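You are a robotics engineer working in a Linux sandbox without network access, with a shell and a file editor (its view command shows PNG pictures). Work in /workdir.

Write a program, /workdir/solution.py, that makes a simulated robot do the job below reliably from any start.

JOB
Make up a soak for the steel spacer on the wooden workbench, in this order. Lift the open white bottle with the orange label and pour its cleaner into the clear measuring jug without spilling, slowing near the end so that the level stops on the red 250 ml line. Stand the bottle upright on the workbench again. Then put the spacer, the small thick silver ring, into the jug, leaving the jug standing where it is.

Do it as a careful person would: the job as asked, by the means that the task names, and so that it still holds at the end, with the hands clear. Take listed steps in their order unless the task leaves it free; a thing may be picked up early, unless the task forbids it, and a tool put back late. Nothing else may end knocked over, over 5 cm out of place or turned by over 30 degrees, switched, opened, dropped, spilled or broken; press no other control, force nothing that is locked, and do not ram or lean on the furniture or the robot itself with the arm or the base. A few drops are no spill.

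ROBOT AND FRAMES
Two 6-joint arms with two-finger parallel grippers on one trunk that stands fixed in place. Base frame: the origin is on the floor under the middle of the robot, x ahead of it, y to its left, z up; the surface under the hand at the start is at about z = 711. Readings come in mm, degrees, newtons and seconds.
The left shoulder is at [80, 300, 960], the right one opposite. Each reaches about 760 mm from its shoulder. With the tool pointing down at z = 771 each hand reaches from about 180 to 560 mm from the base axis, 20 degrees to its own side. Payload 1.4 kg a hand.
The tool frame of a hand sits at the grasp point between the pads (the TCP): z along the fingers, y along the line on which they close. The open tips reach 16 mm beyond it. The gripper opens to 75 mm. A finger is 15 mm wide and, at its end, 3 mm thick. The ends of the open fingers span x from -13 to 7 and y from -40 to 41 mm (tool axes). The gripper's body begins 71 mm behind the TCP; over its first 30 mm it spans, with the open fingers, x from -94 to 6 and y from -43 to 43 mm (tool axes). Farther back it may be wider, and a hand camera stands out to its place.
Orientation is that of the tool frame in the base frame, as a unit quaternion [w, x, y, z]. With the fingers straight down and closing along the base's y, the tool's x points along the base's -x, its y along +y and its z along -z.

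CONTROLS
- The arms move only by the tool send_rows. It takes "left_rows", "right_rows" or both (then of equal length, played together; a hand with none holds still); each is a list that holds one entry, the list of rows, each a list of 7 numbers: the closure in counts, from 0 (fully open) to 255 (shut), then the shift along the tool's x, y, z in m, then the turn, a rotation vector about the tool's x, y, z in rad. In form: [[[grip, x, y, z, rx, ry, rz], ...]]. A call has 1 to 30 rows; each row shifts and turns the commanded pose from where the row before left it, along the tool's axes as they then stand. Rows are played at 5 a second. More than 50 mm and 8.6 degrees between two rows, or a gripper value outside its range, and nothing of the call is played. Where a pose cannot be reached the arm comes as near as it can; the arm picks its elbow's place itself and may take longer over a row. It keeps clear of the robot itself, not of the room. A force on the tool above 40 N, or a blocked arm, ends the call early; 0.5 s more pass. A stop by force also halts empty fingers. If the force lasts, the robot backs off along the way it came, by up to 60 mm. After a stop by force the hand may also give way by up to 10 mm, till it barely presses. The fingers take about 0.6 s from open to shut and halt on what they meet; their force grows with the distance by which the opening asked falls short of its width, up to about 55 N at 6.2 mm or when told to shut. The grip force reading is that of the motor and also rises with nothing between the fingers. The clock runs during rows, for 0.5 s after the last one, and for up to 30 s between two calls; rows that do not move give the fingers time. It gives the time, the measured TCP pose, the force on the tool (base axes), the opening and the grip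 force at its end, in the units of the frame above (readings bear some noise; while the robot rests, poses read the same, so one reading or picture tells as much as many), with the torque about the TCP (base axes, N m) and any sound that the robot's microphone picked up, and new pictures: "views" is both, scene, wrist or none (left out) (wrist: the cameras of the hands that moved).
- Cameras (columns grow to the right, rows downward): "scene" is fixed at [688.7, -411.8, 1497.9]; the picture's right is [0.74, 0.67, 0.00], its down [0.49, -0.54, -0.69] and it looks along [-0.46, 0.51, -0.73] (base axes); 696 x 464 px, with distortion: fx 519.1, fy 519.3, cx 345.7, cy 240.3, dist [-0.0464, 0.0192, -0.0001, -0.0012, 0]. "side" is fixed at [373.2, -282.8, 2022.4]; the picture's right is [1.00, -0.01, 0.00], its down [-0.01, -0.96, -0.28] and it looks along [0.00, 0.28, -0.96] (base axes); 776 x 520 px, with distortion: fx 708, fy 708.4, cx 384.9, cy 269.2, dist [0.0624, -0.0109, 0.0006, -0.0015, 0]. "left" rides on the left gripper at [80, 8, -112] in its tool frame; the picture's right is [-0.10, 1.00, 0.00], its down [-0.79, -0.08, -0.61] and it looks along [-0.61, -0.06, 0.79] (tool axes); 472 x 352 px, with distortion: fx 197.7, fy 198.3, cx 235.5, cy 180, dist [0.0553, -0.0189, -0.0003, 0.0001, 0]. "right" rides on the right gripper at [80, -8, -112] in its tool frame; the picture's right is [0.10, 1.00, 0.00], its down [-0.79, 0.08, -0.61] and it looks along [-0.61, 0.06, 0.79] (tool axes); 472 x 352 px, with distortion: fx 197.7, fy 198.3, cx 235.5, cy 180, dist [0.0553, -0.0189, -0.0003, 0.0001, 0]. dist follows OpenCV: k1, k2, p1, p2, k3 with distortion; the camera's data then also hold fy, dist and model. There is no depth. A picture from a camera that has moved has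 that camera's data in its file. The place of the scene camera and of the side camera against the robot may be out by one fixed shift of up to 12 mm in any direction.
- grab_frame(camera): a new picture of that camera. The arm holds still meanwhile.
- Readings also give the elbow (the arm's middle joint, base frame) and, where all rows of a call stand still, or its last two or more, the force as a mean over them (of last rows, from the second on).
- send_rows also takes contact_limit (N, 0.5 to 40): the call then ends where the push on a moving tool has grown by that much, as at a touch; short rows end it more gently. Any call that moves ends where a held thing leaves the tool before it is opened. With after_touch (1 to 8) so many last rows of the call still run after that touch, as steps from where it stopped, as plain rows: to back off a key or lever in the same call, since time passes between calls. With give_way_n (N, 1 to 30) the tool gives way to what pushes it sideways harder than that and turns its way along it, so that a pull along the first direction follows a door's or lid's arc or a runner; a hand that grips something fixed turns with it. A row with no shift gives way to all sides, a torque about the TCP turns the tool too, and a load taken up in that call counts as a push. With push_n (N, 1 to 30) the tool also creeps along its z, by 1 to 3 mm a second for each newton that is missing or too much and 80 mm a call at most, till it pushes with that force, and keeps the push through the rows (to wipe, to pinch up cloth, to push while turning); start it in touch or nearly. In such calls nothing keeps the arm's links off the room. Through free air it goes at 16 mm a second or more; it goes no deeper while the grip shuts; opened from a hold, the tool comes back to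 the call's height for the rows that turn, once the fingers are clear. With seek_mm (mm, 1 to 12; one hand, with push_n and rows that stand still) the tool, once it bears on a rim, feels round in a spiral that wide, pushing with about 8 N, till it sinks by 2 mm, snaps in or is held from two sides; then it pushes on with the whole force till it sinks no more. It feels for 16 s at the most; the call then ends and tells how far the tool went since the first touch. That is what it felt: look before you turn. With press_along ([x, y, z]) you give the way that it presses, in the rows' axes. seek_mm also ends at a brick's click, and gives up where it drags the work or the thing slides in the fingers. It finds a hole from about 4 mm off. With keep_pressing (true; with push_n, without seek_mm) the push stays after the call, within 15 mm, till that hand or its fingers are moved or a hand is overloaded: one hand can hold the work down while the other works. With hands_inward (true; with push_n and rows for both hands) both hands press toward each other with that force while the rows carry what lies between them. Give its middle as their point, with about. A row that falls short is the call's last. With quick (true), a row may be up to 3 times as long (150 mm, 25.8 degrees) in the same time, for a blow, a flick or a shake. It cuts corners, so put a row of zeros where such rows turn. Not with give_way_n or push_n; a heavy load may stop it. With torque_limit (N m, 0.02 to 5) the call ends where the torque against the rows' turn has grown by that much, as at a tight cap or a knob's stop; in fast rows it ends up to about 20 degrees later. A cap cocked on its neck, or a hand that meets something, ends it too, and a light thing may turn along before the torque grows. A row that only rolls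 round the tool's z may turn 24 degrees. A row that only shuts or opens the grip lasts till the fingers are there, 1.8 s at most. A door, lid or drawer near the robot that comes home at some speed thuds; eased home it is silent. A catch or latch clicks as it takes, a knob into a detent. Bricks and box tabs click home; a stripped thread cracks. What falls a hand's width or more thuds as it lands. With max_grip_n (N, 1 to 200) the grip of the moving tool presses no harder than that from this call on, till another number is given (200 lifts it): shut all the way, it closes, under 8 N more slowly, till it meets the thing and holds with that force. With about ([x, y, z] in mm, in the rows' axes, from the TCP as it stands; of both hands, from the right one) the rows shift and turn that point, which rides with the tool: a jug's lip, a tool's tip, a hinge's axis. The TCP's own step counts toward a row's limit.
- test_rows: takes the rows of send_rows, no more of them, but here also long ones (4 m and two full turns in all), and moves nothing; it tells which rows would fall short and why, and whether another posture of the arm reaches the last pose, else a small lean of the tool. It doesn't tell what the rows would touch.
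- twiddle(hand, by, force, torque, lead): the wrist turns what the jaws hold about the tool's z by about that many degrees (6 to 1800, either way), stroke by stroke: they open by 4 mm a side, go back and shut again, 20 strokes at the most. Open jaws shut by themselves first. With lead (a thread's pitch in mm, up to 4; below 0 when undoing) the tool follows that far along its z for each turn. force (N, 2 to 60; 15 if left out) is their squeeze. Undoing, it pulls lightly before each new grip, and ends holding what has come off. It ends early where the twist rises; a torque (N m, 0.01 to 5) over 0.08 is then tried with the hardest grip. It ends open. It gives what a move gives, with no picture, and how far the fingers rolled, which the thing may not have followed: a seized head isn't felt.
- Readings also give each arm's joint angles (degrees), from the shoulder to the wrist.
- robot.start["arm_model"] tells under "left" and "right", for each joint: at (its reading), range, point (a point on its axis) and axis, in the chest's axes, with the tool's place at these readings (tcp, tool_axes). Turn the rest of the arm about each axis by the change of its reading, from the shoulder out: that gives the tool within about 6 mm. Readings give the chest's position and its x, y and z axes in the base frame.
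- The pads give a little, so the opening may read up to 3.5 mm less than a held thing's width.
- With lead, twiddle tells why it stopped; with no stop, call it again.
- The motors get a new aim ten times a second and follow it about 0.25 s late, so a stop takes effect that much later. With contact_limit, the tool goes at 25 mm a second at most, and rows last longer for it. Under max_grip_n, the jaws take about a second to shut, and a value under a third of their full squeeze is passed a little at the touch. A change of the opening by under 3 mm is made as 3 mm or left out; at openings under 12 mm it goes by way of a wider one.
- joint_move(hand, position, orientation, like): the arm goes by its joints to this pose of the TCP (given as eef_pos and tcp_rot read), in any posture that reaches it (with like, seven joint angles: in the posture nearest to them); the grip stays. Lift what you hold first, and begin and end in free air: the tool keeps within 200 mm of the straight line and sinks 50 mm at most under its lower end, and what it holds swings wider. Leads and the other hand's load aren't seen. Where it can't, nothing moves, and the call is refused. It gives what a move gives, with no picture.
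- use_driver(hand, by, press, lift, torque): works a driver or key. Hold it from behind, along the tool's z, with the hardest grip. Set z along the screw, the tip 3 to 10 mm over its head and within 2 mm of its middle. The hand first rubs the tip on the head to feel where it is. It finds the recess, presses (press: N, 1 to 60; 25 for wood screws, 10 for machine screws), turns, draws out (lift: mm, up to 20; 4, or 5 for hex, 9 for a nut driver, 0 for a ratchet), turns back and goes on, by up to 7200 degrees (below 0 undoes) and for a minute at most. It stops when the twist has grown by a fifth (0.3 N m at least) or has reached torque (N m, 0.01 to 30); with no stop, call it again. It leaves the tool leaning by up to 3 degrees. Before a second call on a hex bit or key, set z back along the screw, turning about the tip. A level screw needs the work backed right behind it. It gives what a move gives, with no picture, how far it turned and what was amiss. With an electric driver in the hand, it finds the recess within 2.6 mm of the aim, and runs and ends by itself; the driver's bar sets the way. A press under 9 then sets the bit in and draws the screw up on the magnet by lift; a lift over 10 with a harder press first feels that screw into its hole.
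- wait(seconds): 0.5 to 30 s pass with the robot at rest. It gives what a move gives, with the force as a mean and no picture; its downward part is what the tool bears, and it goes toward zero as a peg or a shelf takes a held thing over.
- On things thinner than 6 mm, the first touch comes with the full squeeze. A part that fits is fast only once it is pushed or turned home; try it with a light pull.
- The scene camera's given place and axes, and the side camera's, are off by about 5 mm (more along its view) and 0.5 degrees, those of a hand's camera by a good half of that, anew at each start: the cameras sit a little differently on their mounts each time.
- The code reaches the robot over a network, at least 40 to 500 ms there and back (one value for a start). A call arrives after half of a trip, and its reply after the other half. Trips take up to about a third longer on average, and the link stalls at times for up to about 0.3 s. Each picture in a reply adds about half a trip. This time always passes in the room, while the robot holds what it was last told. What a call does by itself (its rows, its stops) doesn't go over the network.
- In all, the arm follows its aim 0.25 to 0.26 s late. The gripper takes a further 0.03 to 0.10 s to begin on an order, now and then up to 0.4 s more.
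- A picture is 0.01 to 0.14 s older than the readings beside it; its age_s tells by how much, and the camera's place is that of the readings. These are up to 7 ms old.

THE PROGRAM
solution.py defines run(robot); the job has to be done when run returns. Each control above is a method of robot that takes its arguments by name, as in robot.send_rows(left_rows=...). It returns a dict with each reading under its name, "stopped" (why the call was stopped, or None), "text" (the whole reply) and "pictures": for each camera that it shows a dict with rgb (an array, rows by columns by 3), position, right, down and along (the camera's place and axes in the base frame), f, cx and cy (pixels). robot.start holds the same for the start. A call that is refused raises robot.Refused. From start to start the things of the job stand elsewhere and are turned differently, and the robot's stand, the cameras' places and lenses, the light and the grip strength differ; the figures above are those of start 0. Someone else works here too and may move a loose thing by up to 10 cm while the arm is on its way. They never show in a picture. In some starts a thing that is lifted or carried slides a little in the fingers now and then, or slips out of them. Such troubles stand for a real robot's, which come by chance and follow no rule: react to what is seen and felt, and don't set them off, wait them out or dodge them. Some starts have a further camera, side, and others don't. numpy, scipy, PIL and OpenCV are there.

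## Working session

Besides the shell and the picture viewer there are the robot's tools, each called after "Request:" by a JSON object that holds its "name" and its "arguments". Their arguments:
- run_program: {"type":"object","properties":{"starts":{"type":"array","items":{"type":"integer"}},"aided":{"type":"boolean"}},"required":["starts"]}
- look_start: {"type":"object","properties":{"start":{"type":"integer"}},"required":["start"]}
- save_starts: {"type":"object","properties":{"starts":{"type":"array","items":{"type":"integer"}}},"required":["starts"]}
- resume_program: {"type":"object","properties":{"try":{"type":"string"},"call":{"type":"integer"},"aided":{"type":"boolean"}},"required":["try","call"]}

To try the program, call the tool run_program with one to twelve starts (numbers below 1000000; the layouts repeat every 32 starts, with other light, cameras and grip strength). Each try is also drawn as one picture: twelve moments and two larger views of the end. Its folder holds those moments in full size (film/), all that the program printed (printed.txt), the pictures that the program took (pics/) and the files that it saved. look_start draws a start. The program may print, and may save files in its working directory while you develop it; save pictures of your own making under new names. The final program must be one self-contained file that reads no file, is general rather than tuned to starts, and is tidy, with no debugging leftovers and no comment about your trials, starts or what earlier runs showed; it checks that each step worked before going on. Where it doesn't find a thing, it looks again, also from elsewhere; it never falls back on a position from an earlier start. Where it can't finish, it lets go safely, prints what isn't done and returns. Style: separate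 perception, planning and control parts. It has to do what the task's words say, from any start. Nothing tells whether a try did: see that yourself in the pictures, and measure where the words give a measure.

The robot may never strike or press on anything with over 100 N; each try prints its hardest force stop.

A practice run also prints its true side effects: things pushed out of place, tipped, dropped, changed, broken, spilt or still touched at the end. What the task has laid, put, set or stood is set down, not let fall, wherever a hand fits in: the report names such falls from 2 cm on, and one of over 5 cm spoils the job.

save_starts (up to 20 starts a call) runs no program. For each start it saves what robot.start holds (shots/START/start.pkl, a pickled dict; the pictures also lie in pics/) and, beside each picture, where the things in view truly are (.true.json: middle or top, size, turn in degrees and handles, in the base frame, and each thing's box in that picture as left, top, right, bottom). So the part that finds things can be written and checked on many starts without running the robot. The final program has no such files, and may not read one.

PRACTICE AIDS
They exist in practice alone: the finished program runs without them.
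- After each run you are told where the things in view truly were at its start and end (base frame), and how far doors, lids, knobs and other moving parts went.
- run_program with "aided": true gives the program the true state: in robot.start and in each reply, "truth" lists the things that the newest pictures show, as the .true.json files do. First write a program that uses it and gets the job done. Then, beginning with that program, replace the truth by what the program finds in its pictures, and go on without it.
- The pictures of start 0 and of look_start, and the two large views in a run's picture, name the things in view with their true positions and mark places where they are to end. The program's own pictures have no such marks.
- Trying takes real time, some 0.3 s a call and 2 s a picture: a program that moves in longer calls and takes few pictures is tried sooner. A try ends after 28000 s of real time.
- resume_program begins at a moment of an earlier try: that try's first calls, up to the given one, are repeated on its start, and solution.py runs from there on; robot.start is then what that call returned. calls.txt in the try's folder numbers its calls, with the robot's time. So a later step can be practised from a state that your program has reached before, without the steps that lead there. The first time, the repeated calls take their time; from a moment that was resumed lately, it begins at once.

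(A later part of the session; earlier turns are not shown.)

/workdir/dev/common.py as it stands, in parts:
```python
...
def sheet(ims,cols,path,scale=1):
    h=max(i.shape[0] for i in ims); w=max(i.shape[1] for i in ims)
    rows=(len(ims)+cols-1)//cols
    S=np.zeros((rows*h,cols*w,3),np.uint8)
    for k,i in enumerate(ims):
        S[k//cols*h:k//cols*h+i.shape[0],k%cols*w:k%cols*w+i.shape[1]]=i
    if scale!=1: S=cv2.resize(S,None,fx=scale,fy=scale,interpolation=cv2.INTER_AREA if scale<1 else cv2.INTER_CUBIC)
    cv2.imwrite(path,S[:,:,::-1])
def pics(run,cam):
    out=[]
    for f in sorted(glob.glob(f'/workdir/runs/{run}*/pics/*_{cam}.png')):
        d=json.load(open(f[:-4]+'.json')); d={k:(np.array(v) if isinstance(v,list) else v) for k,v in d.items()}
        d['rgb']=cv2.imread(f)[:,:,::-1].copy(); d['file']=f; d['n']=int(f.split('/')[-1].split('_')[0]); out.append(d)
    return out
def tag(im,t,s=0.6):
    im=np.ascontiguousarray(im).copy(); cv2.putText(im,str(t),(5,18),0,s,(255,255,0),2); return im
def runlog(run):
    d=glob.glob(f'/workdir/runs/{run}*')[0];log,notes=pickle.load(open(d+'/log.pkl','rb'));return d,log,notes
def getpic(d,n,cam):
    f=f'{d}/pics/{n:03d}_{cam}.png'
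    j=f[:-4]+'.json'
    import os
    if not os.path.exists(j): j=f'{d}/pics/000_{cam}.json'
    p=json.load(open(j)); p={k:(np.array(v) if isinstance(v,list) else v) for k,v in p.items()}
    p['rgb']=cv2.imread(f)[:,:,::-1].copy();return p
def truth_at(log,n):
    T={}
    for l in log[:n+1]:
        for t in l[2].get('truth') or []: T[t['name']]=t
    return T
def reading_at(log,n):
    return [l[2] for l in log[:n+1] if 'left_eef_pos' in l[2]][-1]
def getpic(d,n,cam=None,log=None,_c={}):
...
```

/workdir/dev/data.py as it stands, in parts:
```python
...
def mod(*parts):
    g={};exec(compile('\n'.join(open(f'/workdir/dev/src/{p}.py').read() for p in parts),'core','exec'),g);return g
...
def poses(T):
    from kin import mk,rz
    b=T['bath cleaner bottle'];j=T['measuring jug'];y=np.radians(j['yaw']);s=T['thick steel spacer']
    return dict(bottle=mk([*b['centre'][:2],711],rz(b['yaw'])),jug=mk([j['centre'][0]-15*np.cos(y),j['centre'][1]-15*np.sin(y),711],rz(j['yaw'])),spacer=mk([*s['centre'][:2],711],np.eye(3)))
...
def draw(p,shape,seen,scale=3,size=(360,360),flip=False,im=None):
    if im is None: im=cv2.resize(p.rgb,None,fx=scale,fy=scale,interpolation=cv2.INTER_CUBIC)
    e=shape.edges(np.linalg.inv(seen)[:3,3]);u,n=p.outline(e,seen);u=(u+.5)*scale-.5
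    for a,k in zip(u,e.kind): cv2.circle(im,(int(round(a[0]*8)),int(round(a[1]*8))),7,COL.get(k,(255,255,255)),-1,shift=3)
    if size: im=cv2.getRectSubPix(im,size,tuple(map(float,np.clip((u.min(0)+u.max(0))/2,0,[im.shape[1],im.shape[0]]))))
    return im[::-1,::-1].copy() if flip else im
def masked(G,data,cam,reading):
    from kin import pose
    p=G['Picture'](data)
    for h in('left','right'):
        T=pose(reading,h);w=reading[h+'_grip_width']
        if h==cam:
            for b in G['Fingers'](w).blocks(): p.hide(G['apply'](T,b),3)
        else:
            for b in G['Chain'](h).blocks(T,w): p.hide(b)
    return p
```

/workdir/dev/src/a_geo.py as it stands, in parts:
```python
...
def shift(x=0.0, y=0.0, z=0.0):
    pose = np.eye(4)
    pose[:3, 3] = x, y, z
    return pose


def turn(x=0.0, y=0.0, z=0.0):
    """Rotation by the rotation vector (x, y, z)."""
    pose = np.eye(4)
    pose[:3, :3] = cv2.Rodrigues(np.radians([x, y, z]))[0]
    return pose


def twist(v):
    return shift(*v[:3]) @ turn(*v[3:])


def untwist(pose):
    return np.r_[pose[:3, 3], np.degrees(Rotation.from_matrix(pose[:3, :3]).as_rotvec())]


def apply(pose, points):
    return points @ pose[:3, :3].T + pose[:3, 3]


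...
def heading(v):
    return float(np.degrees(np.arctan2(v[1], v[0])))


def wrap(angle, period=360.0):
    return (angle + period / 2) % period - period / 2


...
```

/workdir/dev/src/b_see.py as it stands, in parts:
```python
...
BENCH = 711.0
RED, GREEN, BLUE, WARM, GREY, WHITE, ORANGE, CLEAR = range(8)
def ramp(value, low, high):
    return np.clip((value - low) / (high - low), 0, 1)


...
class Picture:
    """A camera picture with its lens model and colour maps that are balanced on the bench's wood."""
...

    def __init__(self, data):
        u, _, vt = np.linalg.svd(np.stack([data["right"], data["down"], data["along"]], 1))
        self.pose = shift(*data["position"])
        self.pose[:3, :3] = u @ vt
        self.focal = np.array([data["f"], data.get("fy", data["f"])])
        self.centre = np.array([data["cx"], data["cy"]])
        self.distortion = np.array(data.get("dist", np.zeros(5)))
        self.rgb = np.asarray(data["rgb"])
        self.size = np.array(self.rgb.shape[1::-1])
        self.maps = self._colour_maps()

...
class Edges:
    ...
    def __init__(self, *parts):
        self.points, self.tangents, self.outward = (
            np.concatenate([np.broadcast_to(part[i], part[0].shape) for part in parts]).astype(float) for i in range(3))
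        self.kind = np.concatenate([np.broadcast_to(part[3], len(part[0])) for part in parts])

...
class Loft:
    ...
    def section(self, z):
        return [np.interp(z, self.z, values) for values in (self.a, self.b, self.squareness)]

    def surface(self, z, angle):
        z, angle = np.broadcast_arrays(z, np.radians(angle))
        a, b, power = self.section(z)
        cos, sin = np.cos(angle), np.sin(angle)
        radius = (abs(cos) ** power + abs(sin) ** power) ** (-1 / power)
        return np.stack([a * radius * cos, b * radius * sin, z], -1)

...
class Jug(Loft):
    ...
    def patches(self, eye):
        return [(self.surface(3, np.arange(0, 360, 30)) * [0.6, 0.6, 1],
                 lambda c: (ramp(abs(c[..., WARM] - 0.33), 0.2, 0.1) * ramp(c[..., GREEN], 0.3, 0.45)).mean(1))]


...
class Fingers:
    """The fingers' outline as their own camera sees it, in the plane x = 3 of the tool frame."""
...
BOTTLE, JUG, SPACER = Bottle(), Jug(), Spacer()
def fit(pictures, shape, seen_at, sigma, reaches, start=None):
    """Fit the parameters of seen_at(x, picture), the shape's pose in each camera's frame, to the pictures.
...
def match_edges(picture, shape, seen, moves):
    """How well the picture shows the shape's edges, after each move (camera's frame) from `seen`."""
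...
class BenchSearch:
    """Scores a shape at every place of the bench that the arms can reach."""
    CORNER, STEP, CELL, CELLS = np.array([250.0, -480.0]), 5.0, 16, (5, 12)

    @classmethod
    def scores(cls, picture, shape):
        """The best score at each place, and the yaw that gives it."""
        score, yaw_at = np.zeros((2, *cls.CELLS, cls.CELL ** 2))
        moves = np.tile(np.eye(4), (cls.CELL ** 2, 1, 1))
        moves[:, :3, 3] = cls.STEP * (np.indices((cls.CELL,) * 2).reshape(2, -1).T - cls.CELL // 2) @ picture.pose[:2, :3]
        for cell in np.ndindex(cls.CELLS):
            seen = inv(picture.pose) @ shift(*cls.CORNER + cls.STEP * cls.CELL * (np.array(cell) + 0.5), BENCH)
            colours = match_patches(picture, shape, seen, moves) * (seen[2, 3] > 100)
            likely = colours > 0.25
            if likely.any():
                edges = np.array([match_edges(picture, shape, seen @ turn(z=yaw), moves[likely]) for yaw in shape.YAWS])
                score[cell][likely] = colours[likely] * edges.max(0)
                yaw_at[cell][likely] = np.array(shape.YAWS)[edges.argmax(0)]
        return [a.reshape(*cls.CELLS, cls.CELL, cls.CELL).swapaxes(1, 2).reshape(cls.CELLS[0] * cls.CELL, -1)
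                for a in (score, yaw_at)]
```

View /workdir/v/a.png

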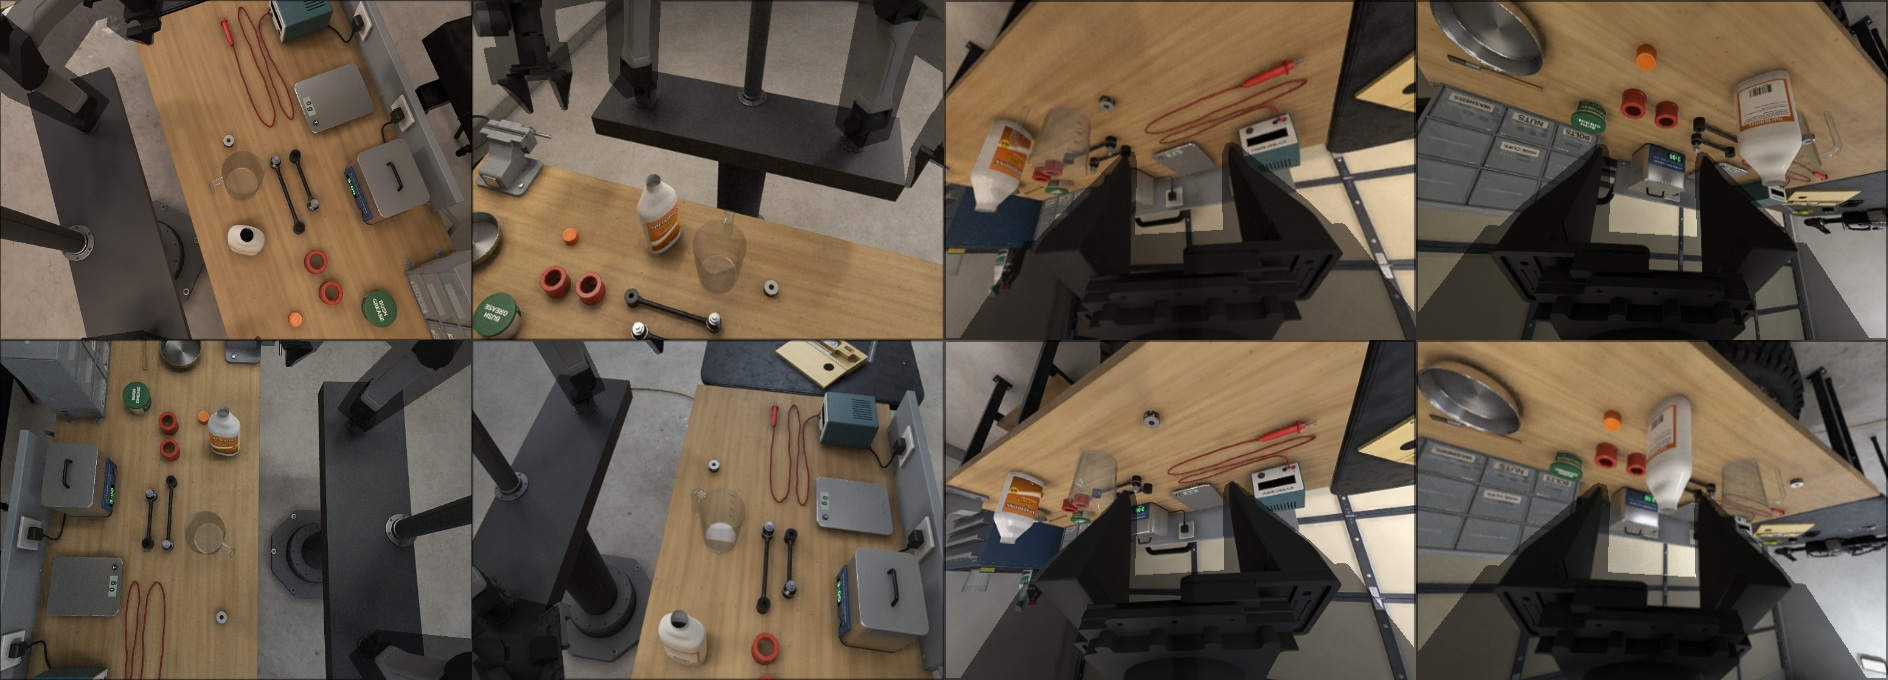

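```bash
cd /workdir/dev; python - <<'EOF'
s=open('src/b_see.py').read()
s=s.replace('''                 lambda c: (ramp(abs(c[..., WARM] - 0.33), 0.2, 0.1) * ramp(c[..., GREEN], 0.3, 0.45)).mean(1))]''',
'''                 lambda c: np.maximum(ramp(abs(c[..., WARM] - 0.33), 0.2, 0.1) * ramp(c[..., GREEN], 0.3, 0.45),
                                      0.7 * ramp(c[..., BLUE], 0.85, 1.0)).mean(1)),
                (self.surface(0, np.arange(0, 360, 30)) * 1.3, lambda c: ramp(c[..., WARM], 0.15, 0.3).mean(1))]''')
s+='''

    @classmethod
    def best(cls, pictures, shape, maps):
        """The pose that the pictures and their score maps agree on, and whether it stands out."""
        slack = [5 if picture.fixed else 19 for picture in pictures]
        spread = [cv2.dilate(score, np.ones((size, size))) * (1 if picture.fixed else 0.6)
                  for picture, size, (score, _) in zip(pictures, slack, maps)]
        total = sum(a ** 2 for a in spread)
        places = cls.CORNER + cls.STEP * np.moveaxis(np.indices(total.shape), 0, -1)
        peak = np.unravel_index(cv2.blur(total, (3, 3)).argmax(), total.shape)
        away = norm(places - places[peak], axis=-1)
        finds = []
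        for picture, size, (score, yaw_at) in zip(pictures, slack, maps):
            index = np.unravel_index((score * (away < 4 * size + 5)).argmax(), score.shape)
            if score[index] > 0.2 and away[index] < 4 * size + 5:
                pose, quality = refine_on_bench(picture, shape, shift(*places[index], BENCH) @ turn(z=yaw_at[index]))
                finds.append((quality ** 2 * (1 if picture.fixed else 0.1), pose))
        if not finds:
            return None, False
        weights = np.array([weight for weight, _ in finds]) + 1e-6
        pose = finds[weights.argmax()][1].copy()
        pose[:2, 3] = np.average([found[:2, 3] for _, found in finds], 0, weights)
        return pose, bool(total[peak] > 0.14 and total[peak] > 1.7 * total[away > 90].max())


def refine_on_bench(picture, shape, guess):
    """The place and yaw of a thing that stands on the bench near the guess."""
    def stands_at(x):
        return shift(x[0], x[1]) @ guess @ turn(z=x[2])

    def seen_at(x, picture):
        return inv(picture.pose @ twist(np.r_[0, 0, x[3], x[4:7]])) @ stands_at(x)

    sigma = [15, 15, 20 if len(shape.YAWS) > 1 else 0.01, 6] + ([0.01, 0.01, 0.5] if picture.fixed else [1, 1, 2])
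    turns = (-15, 15, 165, 195) if len(shape.YAWS) > 1 else (0,)
    results = []
    for angle in turns:
        x, quality = fit([picture], shape, lambda x, p: seen_at(x + [0, 0, angle, 0, 0, 0, 0], p), sigma, (4, 3, 2, 2))
        results.append((stands_at(x + [0, 0, angle, 0, 0, 0, 0]), quality))
    return max(results, key=lambda result: result[1])


def locate(picture, shape, guess, mm, degrees):
    """A thing's pose as a hand camera sees it, which may be off the guess by about so many mm and degrees.

    The pose holds in the frame of that arm's readings, so their errors drop out when the hand is sent there.
    """
    seen = inv(picture.pose) @ guess
    sweep = 2.5 * degrees + np.degrees(2 * mm / norm(seen[:3, 3] + seen[:3, 2] * shape.TOP / 2))
    angles = np.linspace(-sweep, sweep, 2 * int(sweep / 0.9) + 1)
    rolls = (-1.2 * degrees, 0, 1.2 * degrees) if degrees > 2 and shape.TOP > 50 else (0,)
    turns = np.stack(np.meshgrid(angles, angles, rolls), -1).reshape(-1, 3)
    moves = np.tile(np.eye(4), (len(turns), 1, 1))
    moves[:, :3, :3] = Rotation.from_rotvec(turns, degrees=True).as_matrix()
    scores = match_edges(picture, shape, seen, moves) * np.exp(-0.3 * (turns ** 2).sum(1) / sweep ** 2)

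    def seen_at(x, picture):
        return turn(*x[:3]) @ seen @ shift(*x[3:6]) @ turn(z=x[6])

    sigma = [degrees] * 3 + [mm, mm, min(mm, 6), 2 * degrees if len(shape.YAWS) > 1 else 0.01]
    reaches = (6, 5, 4, 3, 2, 2) if shape.TOP > 50 else (4, 3, 3, 2)
    results = []
    for _ in range(3):
        start = turns[scores.argmax()]
        results.append(fit([picture], shape, seen_at, sigma, reaches, np.r_[start, 0, 0, 0, 0]))
        scores[norm((turns - start)[:, :2], axis=1) < 2] = 0
    x, quality = max(results, key=lambda result: result[1])
    return picture.pose @ seen_at(x, picture), quality


def calibrate_mount(pictures, tools, opening):
    """How a hand camera truly sits on its mount, from the fingers that it sees."""
    mounts = {picture: inv(picture.pose) @ tool for picture, tool in zip(pictures, tools)}
    results = [fit(pictures, Fingers(opening), lambda x, p: inv(twist(x)) @ mounts[p], [3, 3, 3, 0.3, 0.3, 0.3],
                   (7, 5, 3, 2, 2), [side, 0, 0, 0, 0, 0]) for side in (-3, 0, 3)]
    x, quality = max(results, key=lambda result: result[1])
    return twist(x if quality > 0.25 else np.zeros(6)), quality
'''
s=s.replace("                for a in (score, yaw_at)]\n\n\n    @classmethod","                for a in (score, yaw_at)]\n\n    @classmethod")
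s=s.replace("    def __init__(self, data):\n        u,","    def __init__(self, data, fixed):\n        self.fixed = fixed\n        u,")
open('src/b_see.py','w').write(s)
s=open('data.py').read().replace("def masked(G,data,cam,reading):","def masked(G,data,cam,reading,fix=None):").replace("p=G['Picture'](data)","p=G['Picture'](data,cam in('side','scene'))\n    if fix is not None: p.pose=p.pose@fix")
open('data.py','w').write(s)
EOF
cat > t9.py <<'EOF'
from data import *;G=mod('a_geo','b_see');globals().update(G);import time
from kin import pose
ims=[]
for r in sys.argv[2:]:
    d,log,notes=runlog(r);N=[n for n in notes if n[1]=='pic'];P=poses(truth_at(log,6));print('==',r)
    ps=[masked(G,getpic(d,n[0]),n[2],reading_at(log,n[0])) for n in N[:4]];est={}
    for name,sh in(('bottle',BOTTLE),('jug',JUG),('spacer',SPACER)):
        maps=[BenchSearch.scores(p,sh) for p in ps];o=name
        for sel in([0,1],[1],[1,2,3]):
            T,ok=BenchSearch.best([ps[i] for i in sel],sh,[maps[i] for i in sel]);est.setdefault(name,T)
            o+=f' | {ok} {(T[:2,3]-P[name][:2,3]).round(0)} {wrap(heading(T[:,0])-heading(P[name][:,0])) if name=="bottle" else 0:.0f}' if T is not None else ' | none'
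        print(o)
    fix={}
    for h,k in(('left',2),('right',3)):
        fix[h],q=calibrate_mount([Picture(getpic(d,n,h),False) for n in(0,N[k][0])],[pose(reading_at(log,n),h) for n in(0,N[k][0])],75);print(h,untwist(fix[h]),round(q,2))
    last=None
    for n in N[4:-2]:
        name={'ne':'bottle','bo':'bottle','sp':'spacer','ju':'jug','ob':'jug'}[n[3][:2]];sh=G[name.upper()]
        p=masked(G,getpic(d,n[0]),n[2],reading_at(log,n[0]),fix[n[2]]);t=time.time()
        T,q=locate(p,sh,T,4,1.5) if last==n[3][:2]!='ob' else locate(p,sh,est[name],12,3);last=n[3][:2]
        top=np.array([0,0,{'ne':226,'bo':128,'sp':10,'ju':145,'ob':20}[last]])
        print('  ',n[3],round(q,2),apply(T,top)-apply(P[name],top),untwist(T@inv(P[name]))[3:5],round(wrap(heading(T[:,0])-heading(P[name][:,0])),1) if name=='bottle' else '',round(time.time()-t,1))
        if n[3] in('neck70','neck0','body100','body80','sp150','sp30','jug880') or (last=='ob' and len(ims)%8): ims.append(tag(draw(p,sh,inv(p.pose)@T,1.1 if name!='spacer' else 3,(235,330),True),f'{n[3]} {q:.2f}'))
    ims+=[ims[0]*0]*(-len(ims)%8)
sheet(ims,8,f'../v/{sys.argv[1]}.png')
EOF
export OMP_NUM_THREADS=1 OPENBLAS_NUM_THREADS=1; time (python t9.py a 008_start32 008_start37 008_start38 > /tmp/a & python t9.py b 008_start41 008_start42 008_start45 >/tmp/b; wait); cat /tmp/a /tmp/b
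```

```text
== 008_start32
bottle | True [2. 7.] 180 | True [ 5. 12.] -0 | True [6. 7.] -0
jug | True [4. 8.] 0 | True [ 5. 15.] 0 | True [10.  5.] 0
spacer | True [3. 9.] 0 | True [ 6. 13.] 0 | True [ 7. 12.] 0
left [ 0.3 -1.9 -0.2 -0.2  0.1  0.3] 0.51
right [-0.8 -1.4 -0.5 -0.2  0.1  0.4] 0.61
   neck70 0.75 [-3.3 -1.7 -2.1] [-2.1  0.9] -178.9 0.1
   neck30 0.7 [-1.5 -2.9 -2.3] [-2.4  1.1] -179.1 0.1
   neck0 0.65 [ 0.1 -2.8 -2.1] [-2.5  1.4] -179.3 0.1
   body100 0.45 [4.8 5.7 5.2] [ 2.7 -2.3] 171.1 0.2
   body80 0.44 [2.7 4.5 4.1] [ 2.3 -1.9] 171.1 0.1
   sp150 0.62 [  3.8 -15.5   2.6] [-2.8 -0.8]  0.0
   sp70 0.49 [  3.  -10.5   1.8] [-2.  -0.8]  0.0
   sp30 0.46 [ 2.3 -8.   2.2] [-1.9 -1.2]  0.1
   jug930 0.38 [ -3.9 -11.7   8.2] [-0.5  7.4]  0.2
   jug880 0.3 [ -2.5 -11.4   6.4] [-1.3  6. ]  0.1
   obs 0.24 [ -0.9 -14.3  18.2] [-4.3  4.5]  0.1
   obs 0.3 [  2.5 -19.1  18.7] [-0.8  5.8]  0.1
== 008_start37
bottle | True [6. 6.] -1 | True [ 8. 12.] -2 | True [ 7. 10.] -2
jug | True [3. 2.] 0 | False [12. 14.] 0 | True [12.  8.] 0
spacer | True [6. 6.] 0 | True [ 7. 12.] 0 | True [ 7. 10.] 0
left [ 1.3  1.8  1.2 -0.3  0.  -0.3] 0.58
right [ 0.1 -1.1 -2.3 -0.3  0.1  0.3] 0.61
   neck70 0.61 [ 4.4 -1.2  6.6] [-0.4 -3.8] -2.8 0.2
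   neck30 0.55 [ 2.3 -0.5  6.4] [-0.4 -3.9] -2.8 0.2
   neck0 0.55 [1.2 0.7 4.8] [-0.2 -2.9] -3.6 0.2
   body100 0.58 [-3.3 -8.1 -2.9] [-0.7  1.5] -1.9 0.2
   body80 0.51 [-2.3 -6.4 -0.6] [-0.2  1.1] -2.2 0.2
   sp150 0.64 [11.8 -1.3  0.7] [-1.  -1.4]  0.1
   sp70 0.54 [ 8.1 -2.5  0.9] [-1.2 -1.1]  0.1
   sp30 0.52 [ 5.8 -3.3  1.8] [-1.1 -1.3]  0.1
   jug930 0.27 [ 13.2 -10.    9.4] [-0.3 -2.2]  0.1
   jug880 0.27 [ 12.3 -13.    8.2] [-1.1 -1.6]  0.1
   obs 0.24 [  5.4 -10.3   4. ] [ 3.3 -1.6]  0.1
   obs 0.36 [ 13.1 -18.1   9.1] [ 2.4 -1.6]  0.1
== 008_start38
bottle | True [-10.  -6.] 1 | True [-16. -44.] -156 | False [  1. -37.] -156
jug | True [ 2. -5.] 0 | True [11. -1.] 0 | True [18.  1.] 0
spacer | True [-0. -3.] 0 | True [7. 1.] 0 | True [8. 1.] 0
left [ 3.2 -3.4 -1.7 -0.4  0.1 -0.2] 0.55
right [ 1.3  1.  -1.9 -0.1  0.1  0.5] 0.66
   neck70 0.5 [0.5 3.3 6.1] [ 3.5 -0.2] -3.1 0.1
   neck30 0.55 [-1.6  1.8  5.4] [ 3.6 -0.2] -3.2 0.1
   neck0 0.53 [-1.6  1.2  4.9] [ 3.8 -0.6] -3.5 0.1
   body100 0.38 [-3.1 -7.5  8. ] [2.5 1.1] -2.1 0.1
   body80 0.36 [-3.2 -4.7  8.2] [2.4 1.2] -1.4 0.1
   sp150 0.58 [ 7.3 -3.6  0.6] [ 0.1 -1.1]  0.0
   sp70 0.56 [ 5.3 -0.8 -0.4] [ 0.1 -0.9]  0.0
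   sp30 0.59 [4.4 0.4 0.9] [-1.  -1.2]  0.0
   jug930 0.34 [ 0.3 -8.1  5. ] [-2.4 -1.9]  0.1
   jug880 0.31 [ 1.  -8.   3.6] [-1.6 -1.5]  0.1
   obs 0.36 [  3.9 -26.3  10.6] [-1. -3.]  0.1
   obs 0.34 [  7.  -27.8   9. ] [-1.4 -2.4]  0.1
== 008_start41
bottle | True [-2. -5.] 2 | True [  0. -17.] -0 | True [ -2. -12.] -0
jug | True [ 1. -4.] 0 | True [  6. -13.] 0 | True [  4. -12.] 0
spacer | True [-1. -6.] 0 | True [  4. -11.] 0 | True [  3. -12.] 0
left [ 2.  -3.5  0.7 -0.2  0.   0.1] 0.38
right [-0.4 -0.5 -0.4 -0.3  0.   0.2] 0.55
   neck70 0.53 [ 5.   1.2 16.7] [-1.9 -4.9] 3.7 0.1
   neck30 0.53 [ 1.9  2.2 13.7] [-1.7 -4.8] 3.8 0.2
   neck0 0.53 [-0.2  1.7 12.5] [-1.3 -4.7] 4.0 0.2
   body100 0.41 [ -7.6 -15.6  -0. ] [-5.9 -3.5] 1.8 0.3
   body80 0.47 [ -6.7 -14.2   3.3] [-6.2 -3.9] 1.6 0.2
   sp150 0.56 [ 6.6 -3.2  0.8] [-0.5 -1.2]  0.1
   sp70 0.47 [ 4.5 -5.   0.2] [-0.7 -0.8]  0.1
   sp30 0.42 [ 3.3 -4.5 -0. ] [-0.2 -0.8]  0.1
   jug930 0.42 [ 4.2 -8.3  5. ] [-1.2 -1.6]  0.2
   jug880 0.34 [  3.  -10.2   4.5] [-0.7 -1.7]  0.1
   obs 0.27 [  9.  -27.7   3. ] [-1.1 -3.6]  0.2
   obs 0.35 [ 13.3 -28.4   3.5] [-1.2 -2.9]  0.2
== 008_start42
bottle | True [-2.  7.] -180 | True [ 3. 14.] -2 | True [ 0. 12.] -2
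jug | True [-3.  4.] 0 | True [3. 6.] 0 | True [0. 0.] 0
spacer | True [-2.  8.] 0 | True [ 0. 11.] 0 | True [-1.  9.] 0
left [ 3.6  1.5  1.  -0.1  0.1 -0.2] 0.53
right [ 4.1 -1.2 -1.8 -0.3 -0.  -0.1] 0.61
   neck70 0.63 [-3.3 -3.8 -1.7] [-1.5 -1.3] -177.7 0.1
   neck30 0.61 [-1.6 -3.5 -1.2] [-1.5 -1.4] -178.0 0.1
   neck0 0.56 [ 0.6 -3.3 -2.2] [-1.7 -1.5] -178.4 0.1
   body100 0.47 [ 1.4 -1.9 -8.1] [0.4 0.2] 174.5 0.1
   body80 0.41 [ 0.8  0.6 -8.1] [ 0.1 -0.2] 173.8 0.1
   sp150 0.51 [-1.6  1.2 -4.1] [-0.9  1. ]  0.0
   sp70 0.48 [ 0.2  0.1 -3.7] [-1.2  1. ]  0.0
   sp30 0.47 [ 1.4  1.4 -3.6] [-1.2  0.9]  0.0
   jug930 0.19 [7.5 2.7 3. ] [-0.3 -2.2]  0.1
   jug880 0.28 [ 2.9  1.3 -1.8] [-0.2  0.5]  0.1
   obs 0.3 [  4.5 -19.7  -1.7] [ 0.2 -0.7]  0.1
   obs 0.32 [  9.7 -22.4  -7.4] [ 0.6 -0.6]  0.1
== 008_start45
bottle | True [-2. -7.] -0 | True [-4. -7.] -1 | True [-7. -7.] -1
jug | True [-2. -4.] 0 | False [-8.  0.] 0 | True [-8. -1.] 0
spacer | True [-2. -6.] 0 | True [-3. -5.] 0 | True [-3. -5.] 0
left [-0.6 -1.   3.8 -0.4  0.  -0.1] 0.55
right [-2.2 -0.3 -2.2 -0.3  0.   0.1] 0.6
   neck70 0.68 [4.6 1.5 8. ] [-1.8 -3.4] 1.6 0.1
   neck30 0.68 [2.4 2.9 6.4] [-1.8 -3.3] 2.1 0.1
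   neck0 0.69 [1.3 3.4 5.8] [-1.7 -3.2] 2.4 0.1
   body100 0.58 [-1.5 -2.8 -5.5] [-3.3 -3. ] 1.5 0.1
   body80 0.53 [-1.5 -0.2 -3.6] [-3.1 -3.5] 1.6 0.1
   sp150 0.68 [ 0.8 -7.2 -0.9] [-1.8  0.6]  0.0
   sp70 0.59 [ 1.1 -4.9 -0.7] [-1.9  0.6]  0.0
   sp30 0.55 [ 0.2 -4.4 -1. ] [-1.7  0.5]  0.0
   jug930 0.42 [ 2.6 -9.5  3.4] [-0.5 -2.4]  0.1
   jug880 0.33 [ 1.6 -8.2  3.6] [-0.2 -3.1]  0.1
   obs 0.25 [  4.3 -24.7  14. ] [ 6.8 -3.2]  0.1
   obs 0.35 [  3.3 -28.2   9.5] [ 5.4 -1.6]  0.1
real	0m47.696s
user	1m33.482s
sys	0m0.479s
```

View /workdir/v/a.png

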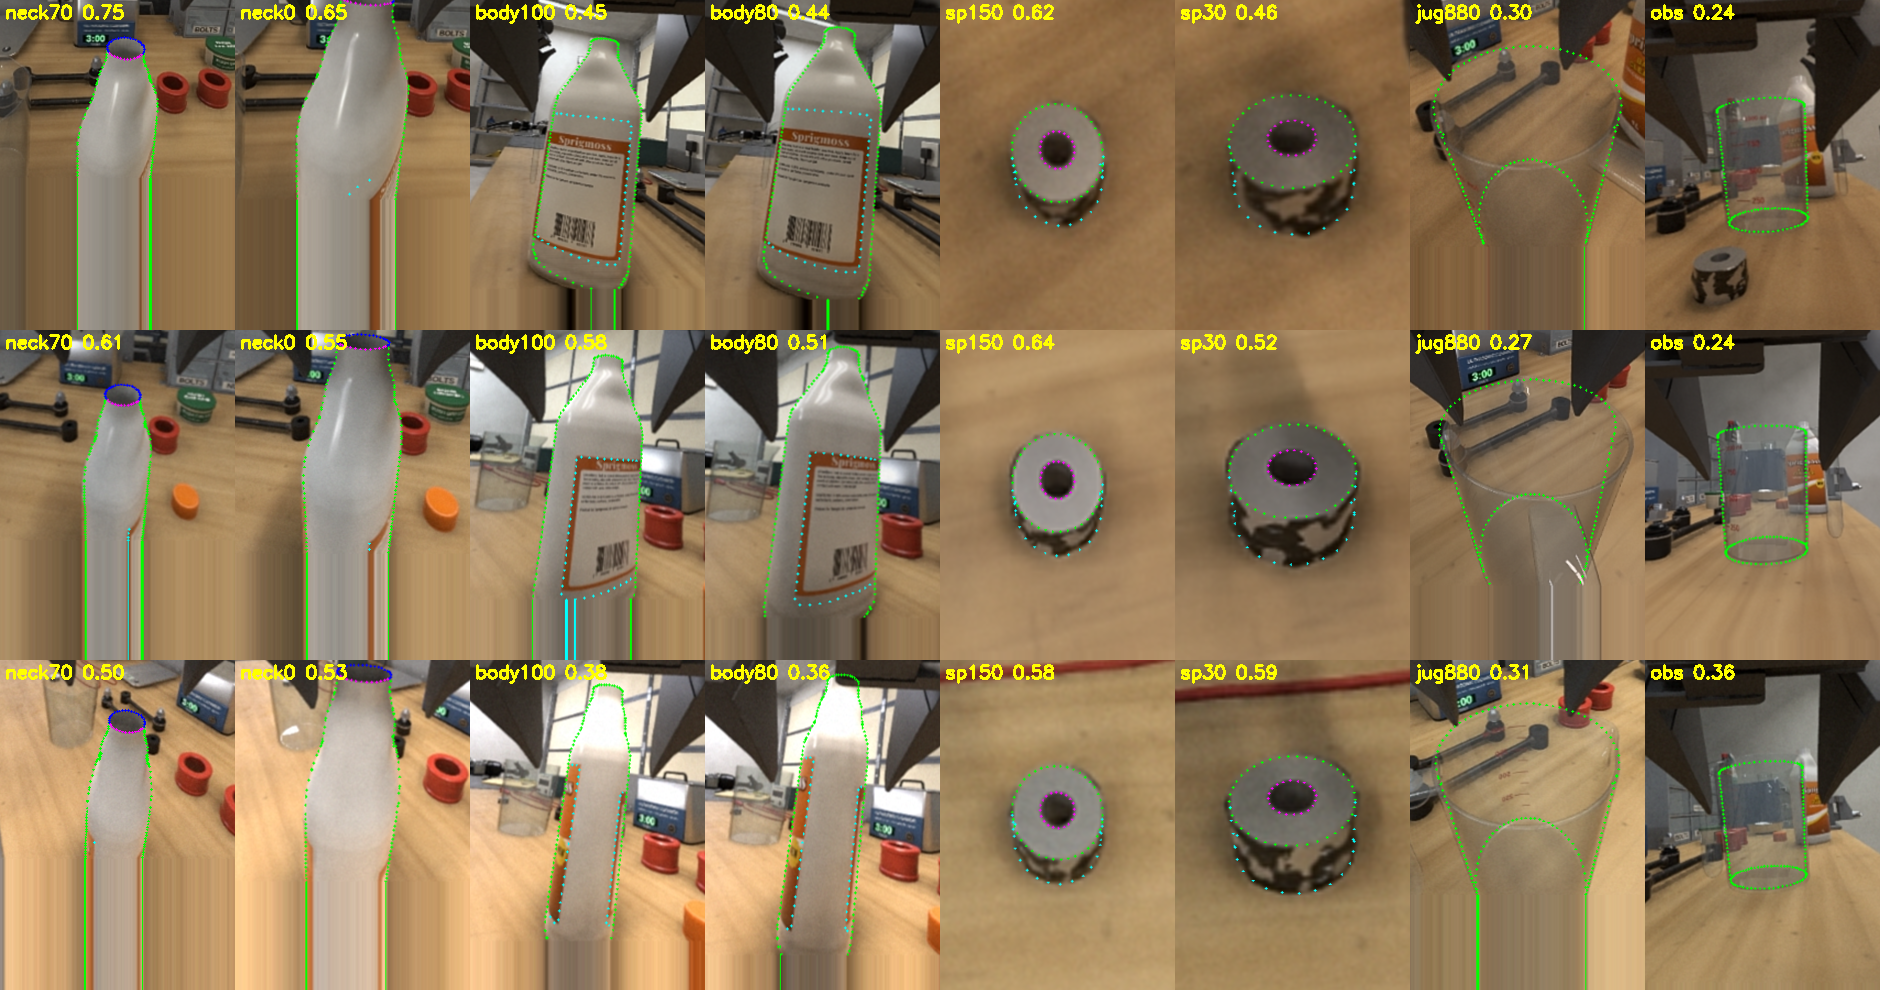

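```bash
cd /workdir/dev; cat > t10.py <<'EOF'
from data import *;G=mod('a_geo','b_see');globals().update(G)
ps=pics('005_start26','left');ims=[]
for d in (ps[-7],ps[-6],ps[-4],ps[-1]):
    p=Picture(d,False);ims.append(cv2.resize(p.rgb[::-1,::-1][130:290,160:320],None,fx=3,fy=3,interpolation=cv2.INTER_CUBIC))
np.set_printoptions(precision=2)
col=p.maps[::-1,::-1][225:280,228:240].mean(1);print(np.c_[np.arange(225,280),col[:,:3]][::2].T)
sheet(ims,4,'../v/a.png')
# capacity against tilt
g=np.stack(np.meshgrid(np.arange(-49,50,2.),np.arange(-31,32,2.),np.arange(3,233,2.)),-1).reshape(-1,3);a,b,e=BOTTLE.section(g[:,2]);g=g[abs(g[:,0]/(a-1.5))**e+abs(g[:,1]/(b-1.5))**e<1]
for sig in(0,50):
    o=[]
    for th in range(30,121,5):
        R=(turn(y=th)@turn(z=-sig))[2,:3];lip=np.array([15*np.cos(np.radians(sig)),15*np.sin(np.radians(sig)),233.5]);o.append((th,int((g@R<lip@R).sum()*.008)))
    print(sig,o)
EOF
python t10.py
```

```text
[[225.   227.   229.   231.   233.   235.   237.   239.   241.   243.   245.   247.   249.   251.   253.   255.   257.   259.   261.   263.   265.   267.   269.   271.   273.   275.   277.   279.  ]
 [  0.8    0.79   1.01   1.04   1.06   1.06   1.06   1.     0.96   0.93   0.91   0.88   0.86   0.83   0.61   0.47   0.47   0.47   0.44   0.45   0.45   0.43   0.43   0.43   0.42   0.43   0.42   0.41]
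 [  0.64   0.65   0.88   0.91   0.94   0.95   0.95   0.89   0.87   0.84   0.82   0.8    0.78   0.77   0.6    0.5    0.47   0.47   0.44   0.45   0.45   0.43   0.42   0.43   0.43   0.43   0.43   0.42]
 [  0.6    0.58   0.77   0.76   0.78   0.77   0.79   0.74   0.73   0.72   0.71   0.7    0.68   0.69   0.58   0.55   0.55   0.55   0.5    0.51   0.52   0.5    0.49   0.51   0.51   0.51   0.5    0.49]]
0 [(30, 925), (35, 923), (40, 921), (45, 916), (50, 906), (55, 888), (60, 864), (65, 828), (70, 775), (75, 684), (80, 553), (85, 416), (90, 291), (95, 155), (100, 58), (105, 20), (110, 4), (115, 0), (120, 0)]
50 [(30, 925), (35, 923), (40, 921), (45, 917), (50, 911), (55, 900), (60, 881), (65, 851), (70, 804), (75, 724), (80, 581), (85, 405), (90, 231), (95, 90), (100, 23), (105, 4), (110, 0), (115, 0), (120, 0)]
```

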